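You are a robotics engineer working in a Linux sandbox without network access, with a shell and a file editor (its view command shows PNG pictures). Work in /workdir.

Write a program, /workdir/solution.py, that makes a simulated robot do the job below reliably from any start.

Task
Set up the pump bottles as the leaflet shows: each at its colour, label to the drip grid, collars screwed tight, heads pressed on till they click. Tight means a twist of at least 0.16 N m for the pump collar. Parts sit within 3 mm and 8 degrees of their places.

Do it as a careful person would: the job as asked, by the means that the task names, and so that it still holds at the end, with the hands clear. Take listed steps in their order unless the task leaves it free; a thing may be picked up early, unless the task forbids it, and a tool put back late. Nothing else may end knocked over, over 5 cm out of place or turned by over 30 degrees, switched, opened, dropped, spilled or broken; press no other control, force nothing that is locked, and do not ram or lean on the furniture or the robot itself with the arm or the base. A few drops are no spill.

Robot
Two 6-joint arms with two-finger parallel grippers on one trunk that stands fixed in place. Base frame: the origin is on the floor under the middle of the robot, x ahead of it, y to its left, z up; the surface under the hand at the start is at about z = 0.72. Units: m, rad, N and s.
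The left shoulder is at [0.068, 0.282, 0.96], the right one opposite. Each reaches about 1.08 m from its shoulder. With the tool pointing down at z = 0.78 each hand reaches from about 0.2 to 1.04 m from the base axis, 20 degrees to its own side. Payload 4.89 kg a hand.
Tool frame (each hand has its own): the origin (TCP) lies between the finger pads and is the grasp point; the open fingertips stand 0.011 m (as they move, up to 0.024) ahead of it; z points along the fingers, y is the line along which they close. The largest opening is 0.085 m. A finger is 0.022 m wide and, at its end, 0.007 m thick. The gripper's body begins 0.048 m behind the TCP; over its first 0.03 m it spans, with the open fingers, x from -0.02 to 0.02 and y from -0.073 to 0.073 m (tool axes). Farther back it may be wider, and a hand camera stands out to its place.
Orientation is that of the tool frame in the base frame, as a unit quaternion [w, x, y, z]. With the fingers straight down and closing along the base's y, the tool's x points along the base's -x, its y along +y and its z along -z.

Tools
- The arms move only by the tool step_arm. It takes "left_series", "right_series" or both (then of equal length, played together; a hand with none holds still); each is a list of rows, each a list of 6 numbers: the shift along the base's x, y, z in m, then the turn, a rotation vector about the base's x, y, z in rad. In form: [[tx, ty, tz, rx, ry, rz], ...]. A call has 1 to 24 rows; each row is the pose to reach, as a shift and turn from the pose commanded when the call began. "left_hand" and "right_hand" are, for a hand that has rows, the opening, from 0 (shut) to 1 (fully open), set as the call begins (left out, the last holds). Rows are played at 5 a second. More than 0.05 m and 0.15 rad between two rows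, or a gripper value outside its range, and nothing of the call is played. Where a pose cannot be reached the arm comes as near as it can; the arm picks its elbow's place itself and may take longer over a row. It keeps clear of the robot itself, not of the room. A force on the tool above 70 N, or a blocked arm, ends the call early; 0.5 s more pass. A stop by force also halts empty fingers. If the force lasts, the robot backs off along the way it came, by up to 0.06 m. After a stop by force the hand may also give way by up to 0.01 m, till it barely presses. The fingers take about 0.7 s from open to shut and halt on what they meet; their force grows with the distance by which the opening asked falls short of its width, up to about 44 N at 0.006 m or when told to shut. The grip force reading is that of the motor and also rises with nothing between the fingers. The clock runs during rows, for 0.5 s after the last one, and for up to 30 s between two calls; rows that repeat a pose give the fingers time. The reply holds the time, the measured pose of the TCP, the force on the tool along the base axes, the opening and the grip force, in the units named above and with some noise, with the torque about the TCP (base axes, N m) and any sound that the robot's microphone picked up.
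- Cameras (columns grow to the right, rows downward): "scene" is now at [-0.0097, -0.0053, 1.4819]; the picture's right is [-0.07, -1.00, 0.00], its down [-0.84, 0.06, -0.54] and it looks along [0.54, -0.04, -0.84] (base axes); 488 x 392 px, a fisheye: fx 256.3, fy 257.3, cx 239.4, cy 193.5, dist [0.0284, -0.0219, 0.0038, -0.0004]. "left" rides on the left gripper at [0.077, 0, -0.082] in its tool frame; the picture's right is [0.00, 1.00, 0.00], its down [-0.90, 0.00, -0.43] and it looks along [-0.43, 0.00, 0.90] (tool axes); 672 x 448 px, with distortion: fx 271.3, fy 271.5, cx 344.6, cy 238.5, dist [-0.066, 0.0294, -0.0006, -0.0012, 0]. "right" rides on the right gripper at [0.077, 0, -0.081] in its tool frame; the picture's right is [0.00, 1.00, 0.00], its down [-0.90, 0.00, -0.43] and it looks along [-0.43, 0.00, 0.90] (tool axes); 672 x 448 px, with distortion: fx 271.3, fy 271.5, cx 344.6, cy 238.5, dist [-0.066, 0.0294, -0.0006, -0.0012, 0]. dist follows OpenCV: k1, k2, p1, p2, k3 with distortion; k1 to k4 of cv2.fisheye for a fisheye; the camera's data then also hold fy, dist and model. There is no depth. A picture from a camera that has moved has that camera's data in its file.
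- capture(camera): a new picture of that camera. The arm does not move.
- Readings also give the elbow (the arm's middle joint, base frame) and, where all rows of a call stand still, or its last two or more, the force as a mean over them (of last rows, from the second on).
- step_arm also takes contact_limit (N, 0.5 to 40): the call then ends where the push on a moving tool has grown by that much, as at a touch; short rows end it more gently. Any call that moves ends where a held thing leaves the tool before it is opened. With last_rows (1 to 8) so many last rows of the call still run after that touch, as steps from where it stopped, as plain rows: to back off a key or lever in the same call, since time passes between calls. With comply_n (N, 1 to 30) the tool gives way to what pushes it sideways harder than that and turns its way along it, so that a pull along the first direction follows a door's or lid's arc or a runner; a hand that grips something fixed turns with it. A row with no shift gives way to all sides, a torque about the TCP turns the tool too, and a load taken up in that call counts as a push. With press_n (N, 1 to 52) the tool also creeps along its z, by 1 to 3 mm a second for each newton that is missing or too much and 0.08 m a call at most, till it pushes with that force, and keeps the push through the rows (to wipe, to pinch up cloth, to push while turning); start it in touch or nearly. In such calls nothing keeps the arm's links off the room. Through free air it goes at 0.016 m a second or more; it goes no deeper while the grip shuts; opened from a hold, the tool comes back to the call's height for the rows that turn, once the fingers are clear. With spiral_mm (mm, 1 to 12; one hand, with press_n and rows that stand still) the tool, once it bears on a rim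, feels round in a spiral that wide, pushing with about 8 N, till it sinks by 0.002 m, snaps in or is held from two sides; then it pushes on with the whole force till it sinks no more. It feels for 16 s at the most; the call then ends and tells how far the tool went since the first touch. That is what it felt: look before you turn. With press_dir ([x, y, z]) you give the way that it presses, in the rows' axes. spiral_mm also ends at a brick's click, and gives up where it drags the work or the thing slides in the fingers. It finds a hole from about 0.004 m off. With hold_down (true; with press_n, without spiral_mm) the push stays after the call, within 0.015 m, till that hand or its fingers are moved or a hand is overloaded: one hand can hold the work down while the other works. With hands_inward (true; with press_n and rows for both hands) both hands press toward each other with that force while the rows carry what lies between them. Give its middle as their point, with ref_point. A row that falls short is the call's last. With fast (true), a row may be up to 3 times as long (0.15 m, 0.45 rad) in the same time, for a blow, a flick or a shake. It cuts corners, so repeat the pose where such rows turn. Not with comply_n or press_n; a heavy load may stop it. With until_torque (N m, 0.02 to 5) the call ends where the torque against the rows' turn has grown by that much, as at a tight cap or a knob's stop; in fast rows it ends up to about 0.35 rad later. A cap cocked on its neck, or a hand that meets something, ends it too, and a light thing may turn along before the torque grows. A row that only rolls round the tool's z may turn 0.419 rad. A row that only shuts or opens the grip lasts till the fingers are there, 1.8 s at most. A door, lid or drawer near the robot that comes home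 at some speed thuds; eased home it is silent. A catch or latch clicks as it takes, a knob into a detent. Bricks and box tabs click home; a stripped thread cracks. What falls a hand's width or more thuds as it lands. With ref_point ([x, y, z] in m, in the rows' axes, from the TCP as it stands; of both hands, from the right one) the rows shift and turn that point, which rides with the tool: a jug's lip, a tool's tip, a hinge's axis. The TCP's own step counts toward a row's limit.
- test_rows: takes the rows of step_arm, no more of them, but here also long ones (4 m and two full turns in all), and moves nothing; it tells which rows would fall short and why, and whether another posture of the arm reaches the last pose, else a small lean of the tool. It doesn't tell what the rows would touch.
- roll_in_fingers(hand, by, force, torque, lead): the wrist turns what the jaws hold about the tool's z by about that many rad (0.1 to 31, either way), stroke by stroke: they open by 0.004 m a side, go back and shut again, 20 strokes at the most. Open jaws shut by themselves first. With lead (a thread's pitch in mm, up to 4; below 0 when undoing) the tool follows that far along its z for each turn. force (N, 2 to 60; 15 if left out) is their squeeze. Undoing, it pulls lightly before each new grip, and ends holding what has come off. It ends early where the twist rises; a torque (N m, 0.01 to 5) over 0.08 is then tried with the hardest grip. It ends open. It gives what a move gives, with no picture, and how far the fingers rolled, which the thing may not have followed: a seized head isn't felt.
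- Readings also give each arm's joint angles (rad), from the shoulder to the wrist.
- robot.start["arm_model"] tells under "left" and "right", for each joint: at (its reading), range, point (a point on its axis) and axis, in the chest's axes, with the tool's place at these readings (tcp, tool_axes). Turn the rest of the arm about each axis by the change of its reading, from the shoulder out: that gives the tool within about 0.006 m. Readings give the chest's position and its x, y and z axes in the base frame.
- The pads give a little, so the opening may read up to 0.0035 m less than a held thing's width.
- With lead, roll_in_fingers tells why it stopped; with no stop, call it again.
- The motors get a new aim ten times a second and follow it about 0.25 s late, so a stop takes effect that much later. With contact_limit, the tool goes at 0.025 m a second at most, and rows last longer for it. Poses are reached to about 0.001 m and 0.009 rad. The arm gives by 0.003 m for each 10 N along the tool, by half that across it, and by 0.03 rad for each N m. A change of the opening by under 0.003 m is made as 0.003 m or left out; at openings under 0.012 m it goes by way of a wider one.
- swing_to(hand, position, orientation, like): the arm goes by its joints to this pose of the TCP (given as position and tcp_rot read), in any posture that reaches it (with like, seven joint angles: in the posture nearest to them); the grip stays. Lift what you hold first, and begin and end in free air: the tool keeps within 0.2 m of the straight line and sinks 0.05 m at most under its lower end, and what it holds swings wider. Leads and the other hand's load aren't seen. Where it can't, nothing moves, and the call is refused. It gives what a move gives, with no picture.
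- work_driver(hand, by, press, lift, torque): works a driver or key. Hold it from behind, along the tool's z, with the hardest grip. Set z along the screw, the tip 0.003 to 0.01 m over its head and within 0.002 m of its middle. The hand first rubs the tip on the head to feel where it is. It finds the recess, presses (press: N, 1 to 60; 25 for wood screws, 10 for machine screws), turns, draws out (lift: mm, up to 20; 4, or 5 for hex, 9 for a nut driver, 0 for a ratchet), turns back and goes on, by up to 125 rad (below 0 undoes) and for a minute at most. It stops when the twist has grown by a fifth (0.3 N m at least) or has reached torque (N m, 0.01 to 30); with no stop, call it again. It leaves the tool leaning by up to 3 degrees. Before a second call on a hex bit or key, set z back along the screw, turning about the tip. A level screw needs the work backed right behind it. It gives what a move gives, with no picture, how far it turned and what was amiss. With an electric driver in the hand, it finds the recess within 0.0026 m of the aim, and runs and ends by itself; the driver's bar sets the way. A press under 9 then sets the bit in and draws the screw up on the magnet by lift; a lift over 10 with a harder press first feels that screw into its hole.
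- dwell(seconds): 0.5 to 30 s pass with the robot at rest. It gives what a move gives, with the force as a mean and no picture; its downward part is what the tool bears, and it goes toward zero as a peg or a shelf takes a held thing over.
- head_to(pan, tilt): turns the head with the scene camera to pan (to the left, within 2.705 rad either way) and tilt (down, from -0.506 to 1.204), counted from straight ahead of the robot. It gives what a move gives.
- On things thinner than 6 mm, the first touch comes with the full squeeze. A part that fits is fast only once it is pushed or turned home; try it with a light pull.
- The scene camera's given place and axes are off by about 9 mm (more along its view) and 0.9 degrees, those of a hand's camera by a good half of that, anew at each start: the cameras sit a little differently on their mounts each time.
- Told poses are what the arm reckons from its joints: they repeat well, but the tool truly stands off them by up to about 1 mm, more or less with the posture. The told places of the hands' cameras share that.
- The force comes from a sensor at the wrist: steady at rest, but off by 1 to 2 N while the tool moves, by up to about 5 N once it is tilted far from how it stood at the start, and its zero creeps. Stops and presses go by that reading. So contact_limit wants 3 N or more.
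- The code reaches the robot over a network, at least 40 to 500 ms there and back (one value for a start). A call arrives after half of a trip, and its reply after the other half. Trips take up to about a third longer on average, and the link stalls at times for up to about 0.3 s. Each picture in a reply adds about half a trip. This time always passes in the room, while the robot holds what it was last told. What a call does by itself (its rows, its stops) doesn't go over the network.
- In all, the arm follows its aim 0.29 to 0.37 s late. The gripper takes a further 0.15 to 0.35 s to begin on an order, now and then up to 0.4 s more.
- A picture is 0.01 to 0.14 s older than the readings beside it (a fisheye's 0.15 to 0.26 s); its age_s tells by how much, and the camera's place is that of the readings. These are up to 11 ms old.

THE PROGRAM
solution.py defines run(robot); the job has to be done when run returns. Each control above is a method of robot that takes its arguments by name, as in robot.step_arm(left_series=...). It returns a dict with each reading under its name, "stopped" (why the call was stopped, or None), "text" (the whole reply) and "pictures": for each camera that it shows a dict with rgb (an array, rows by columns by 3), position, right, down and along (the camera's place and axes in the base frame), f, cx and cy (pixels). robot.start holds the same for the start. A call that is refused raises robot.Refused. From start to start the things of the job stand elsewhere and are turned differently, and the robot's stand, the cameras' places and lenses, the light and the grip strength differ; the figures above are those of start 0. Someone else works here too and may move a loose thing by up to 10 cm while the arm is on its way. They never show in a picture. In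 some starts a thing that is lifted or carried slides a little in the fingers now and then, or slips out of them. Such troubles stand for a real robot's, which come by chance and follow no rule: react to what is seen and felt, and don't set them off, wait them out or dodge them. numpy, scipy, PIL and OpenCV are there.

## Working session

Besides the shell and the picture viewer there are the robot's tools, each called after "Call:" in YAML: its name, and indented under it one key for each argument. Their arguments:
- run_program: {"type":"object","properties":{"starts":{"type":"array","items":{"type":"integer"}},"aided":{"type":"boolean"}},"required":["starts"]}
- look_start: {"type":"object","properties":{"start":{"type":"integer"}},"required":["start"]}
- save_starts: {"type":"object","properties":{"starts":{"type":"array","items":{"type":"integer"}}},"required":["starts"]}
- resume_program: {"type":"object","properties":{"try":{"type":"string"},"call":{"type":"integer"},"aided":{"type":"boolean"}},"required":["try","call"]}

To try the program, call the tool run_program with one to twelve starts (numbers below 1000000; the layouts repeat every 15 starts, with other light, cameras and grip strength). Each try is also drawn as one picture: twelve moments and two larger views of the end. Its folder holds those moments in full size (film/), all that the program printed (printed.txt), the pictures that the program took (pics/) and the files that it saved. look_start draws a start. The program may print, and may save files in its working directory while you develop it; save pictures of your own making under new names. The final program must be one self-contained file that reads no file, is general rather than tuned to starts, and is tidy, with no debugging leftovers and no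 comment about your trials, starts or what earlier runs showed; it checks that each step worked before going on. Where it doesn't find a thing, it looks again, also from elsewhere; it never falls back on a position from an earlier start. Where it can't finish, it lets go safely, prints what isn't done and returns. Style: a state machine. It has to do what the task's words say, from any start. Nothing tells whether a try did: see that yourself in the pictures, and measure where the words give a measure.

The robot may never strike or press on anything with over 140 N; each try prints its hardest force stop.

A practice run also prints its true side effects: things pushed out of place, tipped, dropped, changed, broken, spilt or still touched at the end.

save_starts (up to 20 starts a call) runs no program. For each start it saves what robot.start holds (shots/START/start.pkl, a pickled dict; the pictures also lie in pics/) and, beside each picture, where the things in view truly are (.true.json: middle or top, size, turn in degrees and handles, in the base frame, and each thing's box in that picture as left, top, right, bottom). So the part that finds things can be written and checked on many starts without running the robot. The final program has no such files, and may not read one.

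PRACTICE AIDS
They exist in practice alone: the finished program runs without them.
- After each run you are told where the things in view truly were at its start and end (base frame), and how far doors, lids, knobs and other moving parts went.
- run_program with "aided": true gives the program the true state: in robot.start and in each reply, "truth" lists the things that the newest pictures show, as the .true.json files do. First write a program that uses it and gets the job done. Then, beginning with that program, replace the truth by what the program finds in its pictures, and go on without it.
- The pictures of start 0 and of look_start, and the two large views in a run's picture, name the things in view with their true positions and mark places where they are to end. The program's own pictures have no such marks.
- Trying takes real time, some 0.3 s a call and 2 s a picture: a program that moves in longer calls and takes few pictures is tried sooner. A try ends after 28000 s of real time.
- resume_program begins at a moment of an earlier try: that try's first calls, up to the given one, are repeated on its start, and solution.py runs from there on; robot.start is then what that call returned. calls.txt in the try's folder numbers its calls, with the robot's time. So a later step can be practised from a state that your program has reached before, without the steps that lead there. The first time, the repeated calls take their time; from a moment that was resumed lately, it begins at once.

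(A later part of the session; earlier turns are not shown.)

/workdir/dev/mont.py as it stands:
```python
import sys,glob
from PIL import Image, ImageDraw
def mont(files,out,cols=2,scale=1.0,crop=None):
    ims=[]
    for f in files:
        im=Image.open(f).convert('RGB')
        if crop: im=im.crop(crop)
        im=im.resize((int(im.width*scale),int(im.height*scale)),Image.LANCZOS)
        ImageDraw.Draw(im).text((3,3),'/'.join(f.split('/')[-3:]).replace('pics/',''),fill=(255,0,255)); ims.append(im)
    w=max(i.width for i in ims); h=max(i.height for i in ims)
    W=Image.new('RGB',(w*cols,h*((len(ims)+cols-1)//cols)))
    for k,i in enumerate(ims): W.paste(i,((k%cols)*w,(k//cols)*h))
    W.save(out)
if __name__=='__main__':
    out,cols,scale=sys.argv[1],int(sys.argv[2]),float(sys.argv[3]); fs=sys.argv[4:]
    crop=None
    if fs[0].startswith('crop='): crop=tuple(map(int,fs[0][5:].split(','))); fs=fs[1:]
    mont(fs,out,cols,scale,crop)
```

```bash
cd /workdir; head -c 14000 runs/008_start13/printed.txt
```

```text
  fit stand [710.5  115.02 720.07] yaw -114.90 lean 0.00 n 2430 sup 0.89 sc 0.23
mount [-1.46  1.66 -3.3 ] [-0.18 -0.06 -0.89]
  fit grid [889.55 388.39 724.15] yaw -134.62 lean 0.00 n 302 sup 0.98 sc 0.27
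at grid t 22.7 p [890.  388.7 754.9] F [0.1, 0.3, 0.0] T [-0.05, 0.01, 0.01] o 0.0524 g 0.1  
  fit grid [889.2  388.5  724.24] yaw -134.59 lean 0.00 n 302 sup 0.94 sc 0.31
shut t 24.4 p [889.9 388.7 755. ] F [0.1, 0.2, -0.7] T [-0.03, 0.01, 0.01] o 0.0361 g 37.7  
  held grid d [-0.3   0.55 -0.31] [0.01 0.21 0.03] n 291 sup 0.93
lift t 26.1 p [889.5 388.6 804.7] F [-1.0, 0.2, -1.3] T [-0.03, -0.12, -0.01] o 0.0 g 26.4 stopped in row 4 (left hand): the held thing left the tool; the commanded pose is now the measured one ['stopped in row 4 (left hand): the held thing left the tool; the commanded pose is now the measured one']
  held grid d [ 1.2  -0.01  0.64] [ 0.   -0.69 -0.17] n 145 sup 0.35
over t 29.8 p [671.7 134.7 786.1] F [-0.9, 0.4, -0.3] T [-0.05, -0.16, 0.02] o 0.0 g 30.5  
  held grid d [ 0.06  0.5  -0.78] [0.   0.48 0.11] n 144 sup 0.26
  fit stand [710.67 115.07 720.07] yaw -114.90 lean 0.00 n 203 sup 0.95 sc 0.26
down t 33.6 p [671.7 134.7 758.2] F [-0.6, 0.8, -0.5] T [-0.11, -0.09, 0.01] o 0.0 g 31.4  
   rel [ 0.  0. -4.]
  fit grid [671.83 133.47 732.89] yaw -114.89 lean 0.00 n 302 sup 0.31 sc 0.32
   in stand [ -0.34 -42.97  12.82] yaw 0.01 lean 0.00
orange tilt 20.0 0.6921692496666189
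  fit orange [923.68 252.42 724.06] yaw -135.02 lean 0.00 n 245 sup 0.95 sc 0.26
at t 42.7 p [917.6 252.9 849.3] F [-2.7, 1.1, -0.8] T [-0.15, -0.41, -0.03] o 0.0499 g 0.0  
  fit orange [923.71 252.67 724.13] yaw -134.65 lean 0.00 n 234 sup 0.92 sc 0.31
shut t 44.4 p [918.  253.  849.5] F [-2.7, 1.5, -1.2] T [-0.21, -0.43, -0.07] o 0.0235 g 38.0  
  held orange d [ 0.31 -0.27  0.29] [ 0.09  0.32 -0.08] n 188 sup 0.92
lift t 46.2 p [918.4 253.2 889.7] F [-2.6, 1.1, -1.4] T [-0.14, -0.41, -0.07] o 0.0235 g 37.9  
  held orange d [ 0.02 -0.    0.09] [-0.01  0.05 -0.05] n 189 sup 0.94
over t 49.7 p [734.4 100.1 895. ] F [-2.0, 0.8, -1.6] T [-0.08, -0.34, -0.05] o 0.0231 g 38.0  
  held orange d [ 0.04  1.37 -2.51] [ 1.08  0.27 -2.45] n 191 sup 0.77
  fit stand [710.32 114.93 719.88] yaw -114.87 lean 0.00 n 368 sup 0.98 sc 0.20
down t 54.4 p [735.7 100.3 859.9] F [-1.9, 0.5, -0.1] T [-0.04, -0.31, -0.04] o 0.0231 g 37.9 stopped in row 14 (left hand): the force on the tool changed by as much as was asked; the commanded pose now lies on the row's line, as far along as the tool got ["stopped in row 14 (left hand): the force on the tool changed by as much as was asked; the commanded pose now lies on the row's line, as far along as the tool got"]
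   rel [-0.11191719 -0.16370384  1.56228839]
   in stand [-0.14 32.16 12.18] yaw -1.37 lean 0.00 0.8851674641148325
teal tilt 20.0 0.7341748078719964
  fit teal [974.94 304.4  724.05] yaw -134.58 lean 0.00 n 245 sup 0.94 sc 0.32
at t 62.3 p [969.4 304.8 849. ] F [-2.2, 1.3, -0.7] T [-0.17, -0.34, -0.04] o 0.0504 g 0.1  
  fit teal [974.9  304.66 724.27] yaw -134.51 lean 0.00 n 234 sup 0.87 sc 0.32
shut t 64.0 p [969.4 305.  849.1] F [-2.2, 1.3, -0.9] T [-0.18, -0.34, -0.05] o 0.0235 g 38.4  
  held teal d [0.21 0.05 0.19] [ 0.08  0.08 -0.11] n 188 sup 0.90
lift t 65.8 p [969.4 305.  888.7] F [-1.5, 0.9, -2.2] T [-0.13, -0.31, -0.07] o 0.0235 g 37.8  
  held teal d [-0.02 -0.05 -0.12] [-0.11 -0.08  0.04] n 189 sup 0.86
over t 69.4 p [765.9 167.9 896.1] F [-2.7, 1.2, -1.2] T [-0.15, -0.42, -0.08] o 0.0235 g 37.7  
  held teal d [-0.15  0.11 -0.19] [-0.02 -0.   -0.01] n 189 sup 0.86
  fit stand [710.33 114.95 719.9 ] yaw -114.86 lean 0.00 n 210 sup 0.96 sc 0.21
down t 74.1 p [765.9 168.2 857.3] F [-2.0, 0.8, 0.2] T [-0.1, -0.34, -0.06] o 0.0235 g 37.8 stopped in row 14 (left hand): the force on the tool changed by as much as was asked; the commanded pose now lies on the row's line, as far along as the tool got ["stopped in row 14 (left hand): the force on the tool changed by as much as was asked; the commanded pose now lies on the row's line, as far along as the tool got"]
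   rel [0.37921507 0.13692874 1.32309198]
   in stand [-75.23  32.17  11.47] yaw -0.44 lean 0.00 0.8221153846153846
purple tilt 20.0 0.7802121642064912
  fit purple [1026.    356.12  724.07] yaw -135.26 lean 0.00 n 245 sup 0.90 sc 0.28
at t 81.9 p [1020.5  356.4  848.9] F [-2.5, 0.9, -0.9] T [-0.14, -0.38, -0.04] o 0.0504 g 0.0  
  fit purple [1026.02  356.35  724.05] yaw -134.59 lean 0.00 n 234 sup 0.87 sc 0.31
shut t 83.7 p [1020.5  356.5  849.2] F [-1.6, 0.9, -0.1] T [-0.15, -0.26, -0.06] o 0.0235 g 37.8  
  held purple d [-0.4   0.12 -0.28] [-0.1   0.34 -0.02] n 188 sup 0.84
lift t 85.2 p [1020.6  356.2  889.2] F [-2.2, 1.2, -1.4] T [-0.17, -0.37, -0.07] o 0.0 g 30.6 stopped in row 4 (left hand): the held thing left the tool; the commanded pose is now the measured one ['stopped in row 4 (left hand): the held thing left the tool; the commanded pose is now the measured one']
  held purple d [1.26 0.14 1.36] [-0.61 -0.7  -0.23] n 134 sup 0.32
over t 90.0 p [701.   32.9 894.4] F [-2.3, 1.5, -0.6] T [-0.17, -0.34, -0.09] o 0.0 g 30.6  
  held purple d [ 4.85 -6.26 -0.15] [-2.92 -2.28  0.19] n 134 sup 0.25
  fit stand [710.34 114.99 719.9 ] yaw -114.87 lean 0.00 n 296 sup 0.91 sc 0.24
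down t 95.0 p [701.   32.8 850.8] F [-2.7, -0.2, -0.3] T [0.03, -0.38, -0.02] o 0.0 g 30.6  
   rel [ 0.  0. -4.]
   in stand [76.63 30.42 10.55] yaw 0.22 lean 0.00 0.178743961352657
  fit insert [ 568.29 -101.45  813.02] yaw -114.87 lean 0.00 n 118 sup 0.80 sc 0.25
at t 102.6 p [ 568.1 -100.9  841.5] F [-1.1, 0.5, -0.7] T [-0.07, -0.17, 0.01] o 0.0341 g 0.1  
  fit insert [ 568.49 -101.4   813.02] yaw -114.87 lean 0.00 n 133 sup 0.84 sc 0.32
shut t 104.4 p [ 568.  -100.9  841.5] F [-1.1, 0.3, -0.5] T [-0.04, -0.17, 0.01] o 0.0141 g 38.0  
  held insert d [ 0.04 -0.29 -0.36] [-1.16 -0.1  -0.  ] n 111 sup 0.80
lift t 106.7 p [ 567.8 -101.1  947. ] F [-0.4, 0.2, -0.2] T [-0.01, -0.07, 0.0] o 0.0141 g 37.7  
  held insert d [ 0.06 -0.44 -0.14] [-1.38  0.02 -0.01] n 110 sup 0.84
over t 110.1 p [771.  170.1 973.4] F [-1.2, -0.7, -1.5] T [0.08, -0.2, 0.01] o 0.0141 g 37.9  
  held insert d [ 0.09  0.47 -0.63] [-0.22 -0.04 -0.  ] n 110 sup 0.85
  fit bottle [771.1  169.12 731.41] yaw -115.32 lean 0.00 n 219 sup 1.00 sc 0.26
  fit was [771.14 169.68 731.37] yaw -115.29 lean 0.00 n 0 sup 0.00 sc 0.00
down t 115.8 p [771.3 169.9 874.6] F [-0.7, 0.4, -0.5] T [-0.02, -0.12, 0.01] o 0.0141 g 37.9 stopped in row 12 (left hand): the force on the tool changed by as much as was asked; the commanded pose now lies on the row's line, as far along as the tool got ["stopped in row 12 (left hand): the force on the tool changed by as much as was asked; the commanded pose now lies on the row's line, as far along as the tool got"]
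   rel [ 0.2287527  -0.02773897  0.80891969]
   on bottle [  0.12  -0.59 115.74] yaw 0.43 lean 0.00 0.9152542372881356
  fit insert [ 522.27 -147.42  813.03] yaw -114.87 lean 0.00 n 118 sup 0.75 sc 0.21
at t 124.4 p [ 522.  -147.4  841.1] F [0.1, -0.4, -0.3] T [0.06, 0.0, 0.02] o 0.0343 g 0.1  
  fit insert [ 522.17 -147.29  813.04] yaw -114.87 lean 0.00 n 135 sup 0.93 sc 0.29
shut t 126.1 p [ 522.  -147.4  841.2] F [0.1, -0.5, -0.3] T [0.08, -0.01, 0.02] o 0.0141 g 37.9  
  held insert d [ 0.17 -0.32 -0.48] [-1.09  0.04 -0.  ] n 111 sup 0.82
lift t 128.5 p [ 521.7 -147.3  946.4] F [-0.2, 0.9, -1.0] T [-0.12, -0.03, -0.02] o 0.0141 g 37.8  
  held insert d [ 0.13 -0.03 -0.44] [-0.6   0.02 -0.  ] n 110 sup 0.85
over t 131.8 p [740.2 102.1 974.5] F [-0.6, 0.3, -0.9] T [-0.05, -0.12, -0.01] o 0.0141 g 38.4  
  held insert d [ 0.1   0.17 -0.62] [-0.49  0.   -0.  ] n 110 sup 0.85
  fit bottle [739.45 101.62 732.09] yaw -116.58 lean 0.00 n 217 sup 0.97 sc 0.27
  fit was [739.56 101.53 732.06] yaw -116.24 lean 0.00 n 0 sup 0.00 sc 0.00
down t 137.6 p [739.5 100.7 874.3] F [-1.4, 0.6, 1.4] T [-0.07, -0.18, 0.02] o 0.0141 g 38.1 stopped in row 12 (left hand): the force on the tool changed by as much as was asked; the commanded pose now lies on the row's line, as far along as the tool got ["stopped in row 12 (left hand): the force on the tool changed by as much as was asked; the commanded pose now lies on the row's line, as far along as the tool got"]
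   rel [ 0.05607376 -0.88996307  0.2250981 ]
   on bottle [  0.6   -0.27 115.28] yaw 1.37 lean 0.00 0.8559322033898306
  fit insert [ 476.27 -193.26  813.04] yaw -114.87 lean 0.00 n 118 sup 0.96 sc 0.27
at t 146.1 p [ 476.1 -194.   841.9] F [-0.7, -0.1, -0.5] T [0.0, -0.1, 0.01] o 0.0343 g 0.2  
  fit insert [ 476.38 -193.23  813.08] yaw -114.87 lean 0.00 n 133 sup 0.92 sc 0.35
shut t 147.8 p [ 476.  -194.1  841.9] F [-0.5, -0.1, -0.7] T [0.01, -0.08, 0.01] o 0.0141 g 38.1  
  held insert d [ 0.62 -0.17 -0.04] [-0.32  0.04 -0.  ] n 112 sup 0.73
lift t 150.2 p [ 475.9 -193.7  946.7] F [-1.2, 0.5, 0.5] T [-0.07, -0.17, 0.0] o 0.0141 g 37.9  
  held insert d [ 0.11 -0.12 -0.23] [-0.67 -0.01 -0.  ] n 112 sup 0.85
over t 153.6 p [706.4  33.1 973.2] F [-1.2, 0.0, -1.1] T [0.0, -0.18, 0.0] o 0.0141 g 38.3  
  held insert d [ 0.11  0.39 -0.45] [0.02 0.01 0.  ] n 111 sup 0.81
  fit bottle [704.49  32.08 730.45] yaw -115.01 lean 0.00 n 215 sup 0.26 sc 0.33
  fit was [705.72  32.67 730.45] yaw -114.64 lean 0.00 n 0 sup 0.00 sc 0.00
down t 159.6 p [706.1  32.7 869.1] F [-0.8, 0.1, -0.1] T [0.0, -0.12, 0.0] o 0.0141 g 37.5  
   rel [ 0.  0. -4.]
   on bottle [  0.36  -1.35 114.01] yaw -0.22 lean 0.00 0.09322033898305085
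  fit collar [506.87 -35.72 724.04] yaw -114.87 lean 0.00 n 96 sup 0.96 sc 0.19
at t 167.6 p [506.5 -35.1 748.7] F [-1.0, 0.2, -0.8] T [-0.02, -0.15, 0.01] o 0.0524 g 0.1  
  fit collar [506.8  -35.57 724.05] yaw -114.87 lean 0.00 n 96 sup 0.95 sc 0.30
shut t 169.3 p [506.4 -35.2 749.1] F [-0.7, 0.6, 0.0] T [-0.07, -0.1, 0.0] o 0.0317 g 37.7  
  held collar d [-0.16  0.22 -0.47] [ 0.29  0.01 -0.  ] n 85 sup 0.93
lift t 170.8 p [507.1 -35.4 779.4] F [-0.8, 0.4, -1.0] T [-0.05, -0.12, -0.01] o 0.0317 g 37.7  
  held collar d [ 0.11 -0.19 -0.02] [-0.63 -0.05  0.  ] n 86 sup 0.90
over t 175.0 p [770.9 169.8 905.6] F [-0.9, 0.3, -0.4] T [-0.04, -0.13, 0.01] o 0.0312 g 37.9  
  held collar d [ 0.03 -0.02  0.46] [-0.76  0.01 -0.  ] n 84 sup 0.87
down t 178.9 p [771.  169.8 867.2] F [-1.6, 1.0, 0.1] T [-0.14, -0.22, 0.01] o 0.0312 g 37.7 stopped in row 16 (left hand): the force on the tool changed by as much as was asked; the commanded pose now lies on the row's line, as far along as the tool got ["stopped in row 16 (left hand): the force on the tool changed by as much as was asked; the commanded pose now lies on the row's line, as far along as the tool got"]
   rel [ 0.25725169 -0.07197786 -2.60500862]
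roll t 249.2 p [770.7 169.8 860.3] F [-0.8, 0.5, 0.3] T [-0.06, -0.13, 0.01] o 0.0475 g 0.0  ['fingers rolled: 18.151', 'strokes: 7']
   rel [-0.04274831 -0.07197786 -9.50500862]
  fit stand [710.35 115.01 719.93] yaw -114.96 lean 0.00 n 129 sup 0.84 sc 0.33
roll t 273.9 p [771.7 170.  860.6] F [-1.2, 0.9, -0.7] T [-0.13, -0.18, 0.01] o 0.0475 g 0.0 the twist at the wrist rose to the torque asked for ['fingers rolled: 0.663', 'strokes: 2', 'stopped: the twist at the wrist rose to the torque asked for']
   rel [ 0.95725169  0.12802214 -9.20500862]
  fit stand [708.66 117.07 719.99] yaw -117.11 lean 0.00 n 251 sup 0.73 sc 0.26
   on bottle [  0.28   0.6  103.27] yaw 0.43 lean 0.00 0.6145833333333334
  fit collar [459.07 -83.95 724.05] yaw -114.87 lean 0.00 n 96 sup 0.97 sc 0.20
at t 281.5 p [458.8 -83.4 749. ] F [-1.6, 0.0, -0.4] T [0.0, -0.24, 0.03] o 0.0504 g 0.1  
  fit collar [459.02 -83.85 724.07] yaw -114.87 lean 0.00 n 96 sup 0.96 sc 0.29
shut t 283.9 p [458.8 -83.3 749.1] F [-1.2, 0.0, -0.5] T [0.02, -0.18, 0.03] o 0.0319 g 37.3  
  held collar d [-0.21  0.09 -0.23] [ 0.1 -0.   0. ] n 86 sup 0.97
lift t 285.5 p [458.5 -83.2 779.4] F [-1.0, 0.2, -1.0] T [-0.02, -0.15, -0.01] o 0.0317 g 36.1  
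  held collar d [ 0.13 -0.14  0.02] [-0.56 -0.04  0.  ] n 86 sup 0.87
over t 289.6 p [739.5 100.9 906.7] F [-0.2, 0.0, -0.4] T [0.01, -0.06, 0.01] o 0.0317 g 36.4  
  held collar d [-0.01 -0.22 -0.04] [-0.76  0.03 -0.  ] n 84 sup 0.86
down t 293.5 p [738.8 101.8 868.5] F [-1.0, 0.5, 0.8] T [-0.01, -0.07, 0.01] o 0.0317 g 35.7 stopped in row 16 (left hand): the force on the tool changed by as much as was asked; the commanded pose now lies on the row's line, as far along as the tool got ["stopped in row 16 (left hand): the force on the tool changed by as much as was asked; the commanded pose now lies on the row's line, as far along as the tool got"]
   rel [-0.60615973  0.18313431 -2.56900275]
roll t 363.8 p [737.8 103.2 861.1] F [-0.9, -0.2, -0.6] T [0.04, -0.14, 0.02] o 0.0475 g 0.2  ['fingers rolled: 18.151', 'strokes: 7']
   rel [-1.60615973  1.58313431 -9.96900275]
  fit stand [710.38 115.02 719.9 ] yaw -115.82 lean 0.00 n 120 sup 0.51 sc 0.39
roll t 388.5 p [737.4 103.1 860.8] F [-1.7, 0.3, -0.8] T [-0.05, -0.27, 0.01] o 0.0475 g 0.1 the twist at the wrist rose to the torque asked for ['fingers rolled: 0.663', 'strokes: 2', 'stopped: the twist at the wrist rose to the torque asked for']
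   rel [ -2.00615973   1.48313431 -10.26900275]
  fit stand [712.48 116.69 719.9 ] yaw -115.79 lean 0.00 n 303 sup 0.30 sc 0.42
   on bottle [  0.49  -2.98 103.4 ] yaw 1.37 lean 0.00 0.6145833333333334
  fit collar [ 410.51 -132.    724.01] yaw -114.87 lean 0.00 n 96 sup 0.98 sc 0.19
at t 396.2 p [ 410.7 -132.3  749.2] F [-0.8, -0.6, -0.5] T [0.09, -0.14, 0.03] o 0.0504 g 0.2  
  fit collar [ 410.91 -132.03  724.06] yaw -114.87 lean 0.00 n 96 sup 0.98 sc 0.28
shut t 398.7 p [ 410.7 -132.2  749.2] F [-0.5, -0.8, -0.3] T [0.11, -0.1, 0.03] o 0.0319 g 37.2  
  held collar d [ 0.38  0.09 -0.09] [ 0.21 -0.01  0.  ] n 86 sup 0.93
lift t 400.2 p [ 410.7 -132.4  778.7] F [-1.3, 0.4, -1.7] T [-0.05, -0.21, 0.0] o 0.0319 g 38.0  
  held collar d [0.06 0.   0.  ] [-0.25 -0.03 -0.  ] n 86 sup 0.88
over t 404.4 p [706.   32.6 906.3] F [-0.7, -0.2, -0.6] 
```

```bash
cd /workdir; tail -c +15000 runs/008_start13/printed.txt | cut -c1-200 | head -42; grep -n capture runs/008_start13/calls.txt | awk '{print $1,$2}' | tr '\n' ';' | head -c 1800; ls runs/008_start13/pics/*left.png | wc -l; F=($(ls runs/008_start13/pics/*left.png)); python3 dev/mont.py dev/m1.png 3 0.9 ${F[5]} ${F[7]} ${F[13]} ${F[15]} ${F[21]} ${F[33]} ${F[58]} ${F[59]} ${F[61]}
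```

```text
 the jaws are shut, and hold nothing ['fingers rolled: 0.0', 'strokes: 0', 'stopped: the jaws are shut, and hold nothing']
   rel [ 4.02477772e-01 -1.73530277e-02 -1.83798898e+01]
  fit stand [710.96 114.78 719.9 ] yaw -115.97 lean 0.00 n 307 sup 0.31 sc 0.43
   on bottle [  1.55  -0.24 102.99] yaw -0.22 lean 0.00 0.15625
  fit head [457.3   13.61 723.99] yaw -135.11 lean 0.00 n 102 sup 0.75 sc 0.26
at t 444.0 p [456.7  13.7 750. ] F [-0.8, 0.9, 0.4] T [-0.13, -0.14, 0.02] o 0.0405 g 0.0  
  fit head [457.47  13.91 723.98] yaw -134.88 lean 0.00 n 103 sup 0.66 sc 0.34
shut t 445.7 p [456.8  13.7 749.9] F [-0.7, 0.9, 0.4] T [-0.12, -0.13, 0.03] o 0.0209 g 37.4  
  held head d [ 0.2  -0.02  0.06] [ 0.27 -0.02 -0.23] n 62 sup 0.65
lift t 447.2 p [456.9  13.8 780.2] F [-0.6, -0.9, -1.1] T [0.15, -0.1, -0.02] o 0.0209 g 37.9  
  held head d [0.08 0.02 0.06] [ 0.5  -0.   -0.05] n 62 sup 0.69
over t 451.4 p [770.3 169.5 909.3] F [-1.3, -0.1, -0.2] T [0.01, -0.22, 0.01] o 0.0209 g 37.9  
  held head d [ 0.08 -0.08 -0.08] [-2.09 -0.05 -0.1 ] n 62 sup 0.77
down t 453.3 p [770.5 169.4 902.7] F [-0.2, -0.3, 0.1] T [0.04, -0.06, 0.02] o 0.0209 g 37.7 stopped in row 6 (left hand): the force on the tool changed by as much as was asked; the commanded pose now
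   rel [-0.30775163 -0.26405245  1.1401797 ]
press 10 t 455.4 p [771.2 169.1 899.7] F [0.4, -1.0, 9.7] T [-0.04, -0.17, 0.01] o 0.0209 g 37.7  
   rel [ 0.39224837 -0.56405245 -1.8598203 ]
press 20 t 457.4 p [772.3 168.6 897.6] F [-0.1, -1.2, 18.9] T [-0.03, -0.19, 0.02] o 0.0209 g 37.3  
   rel [ 1.49224837 -1.06405245 -3.9598203 ]
press 30 t 459.4 p [772.5 168.8 893.6] F [-1.0, -0.4, 30.0] T [0.03, -0.18, 0.02] o 0.0209 g 37.9  ['heard: snap']
   rel [ 1.69224837 -0.86405245 -7.9598203 ]
press 40 t 461.3 p [772.4 168.6 880.1] F [-1.9, 1.2, 29.6] T [-0.1, -0.22, 0.02] o 0.0209 g 37.9  
   rel [  1.59224837  -1.06405245 -21.4598203 ]
press 50 t 463.3 p [772.6 168.7 874.9] F [-3.9, -0.6, 50.9] T [-0.05, 0.22, 0.02] o 0.0205 g 37.8  
   rel [  1.79224837  -0.96405245 -26.6598203 ]
   on bottle [-9.0000e-02  2.8200e+00  1.3622e+02] yaw 0.08 lean 0.00 0.7669902912621359
  fit head [409.08 -34.26 723.98] yaw -135.05 lean 0.00 n 102 sup 0.75 sc 0.31
at t 473.2 p [408.7 -33.9 750. ] F [-0.5, -0.2, -0.5] T [0.02, -0.1, 0.02] o 0.0405 g 0.1  
  fit head [409.22 -34.47 723.98] yaw -135.36 lean 0.00 n 102 sup 0.61 sc 0.33
shut t 475.0 p [408.7 -33.9 750. ] F [-0.5, -0.1, -0.5] T [0.01, -0.1, 0.02] o 0.0209 g 37.5  
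  held head d [-0.19 -0.09  0.23] [0.2  0.01 0.15] n 62 sup 0.53
lift t 476.5 p [408.6 -33.7 780. ] F [-1.1, -0.6, -1.2] T [0.1, -0.18, -0.01] o 0.0209 g 37.1  
  held head d [0.05 0.14 0.03] [0.4  0.04 0.42] n 62 sup 0.66
over t 480.7 p [738.9 101.3 910.3] F [-0.7, 0.6, -0.4] T [-0.07, -0.13, 0.02] o 0.0209 g 38.1  
  held head d [0.03 0.3  0.38] [-0.98 -0.01  0.16] n 62 sup 0.63
down t 482.8 p [738.7 101.2 902.3] F [-1.4, 0.5, 0.5] T [-0.03, -0.22, 0.02] o 0.0209 g 37.4 stopped in row 7 (left hand): the force on the tool changed by as much as was asked; the commanded pose now
   rel [-0.36373913 -0.56652794 -0.05546713]
press 10 t 485.0 p [739.1 100.9 902.3] F [-2.8, 1.0, 9.5] T [0.0, -0.14, 0.02] o 0.0209 g 38.1  
   rel [ 0.03626087 -0.86652794 -0.05546713]
press 20 t 486.9 p [739.9 100.7 900.9] F [-2.1, 1.8, 19.3] T [0.07, -0.12, 0.01] o 0.0205 g 37.9  
   rel [ 0.83626087 -1.06652794 -1.45546713]
press 30 t 488.9 p [741.4 100.6 898. ] F [-0.2, 0.5, 27.6] T [0.14, -0.14, 0.01] o 0.0205 g 37.8  
3:3 6.8;5:5 10.0;7:7 13.3;9:9 16.4;11:11 20.8;13:13 22.8;15:15 24.5;17:17 26.2;19:19 29.9;24:24 36.9;26:26 40.8;28:28 42.8;30:30 44.5;32:32 46.3;34:34 49.8;39:39 57.3;41:41 60.4;43:43 62.4;45:45 64.2;47:47 65.9;49:49 69.5;54:54 76.9;56:56 80.1;58:58 82.0;60:60 83.8;62:62 85.3;64:64 90.1;69:69 98.0;71:71 101.0;73:73 102.7;75:75 104.5;77:77 106.8;79:79 110.2;81:81 112.5;85:85 118.8;87:87 122.7;89:89 124.5;91:91 126.2;93:93 128.6;95:95 131.9;97:97 134.5;101:101 140.7;103:103 144.4;105:105 146.2;107:107 147.9;109:109 150.3;111:111 153.6;113:113 156.2;117:117 162.6;119:119 165.9;121:121 167.7;123:123 169.4;125:125 170.9;127:127 175.1;129:129 179.0;131:131 249.3;133:133 273.9;135:135 275.5;137:137 279.9;139:139 281.6;141:141 284.0;143:143 285.6;145:145 289.7;147:147 293.6;149:149 363.9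;151:151 388.6;153:153 390.2;155:155 394.6;157:157 396.3;159:159 398.8;161:161 400.3;163:163 404.4;165:165 409.0;167:167 432.2;169:169 434.7;171:171 437.2;173:173 438.8;175:175 442.3;177:177 444.1;179:179 445.8;181:181 447.3;183:183 451.5;185:185 453.4;191:191 463.4;194:194 467.2;196:196 471.5;198:198 473.3;200:200 475.1;202:202 476.6;204:204 480.8;206:206 482.9;212:212 493.0;215:215 497.0;217:217 501.4;219:219 503.1;221:221 504.6;223:223 506.2;225:225 510.6;227:227 514.2;233:233 524.2;236:236 528.2;238:238 530.5;103
```

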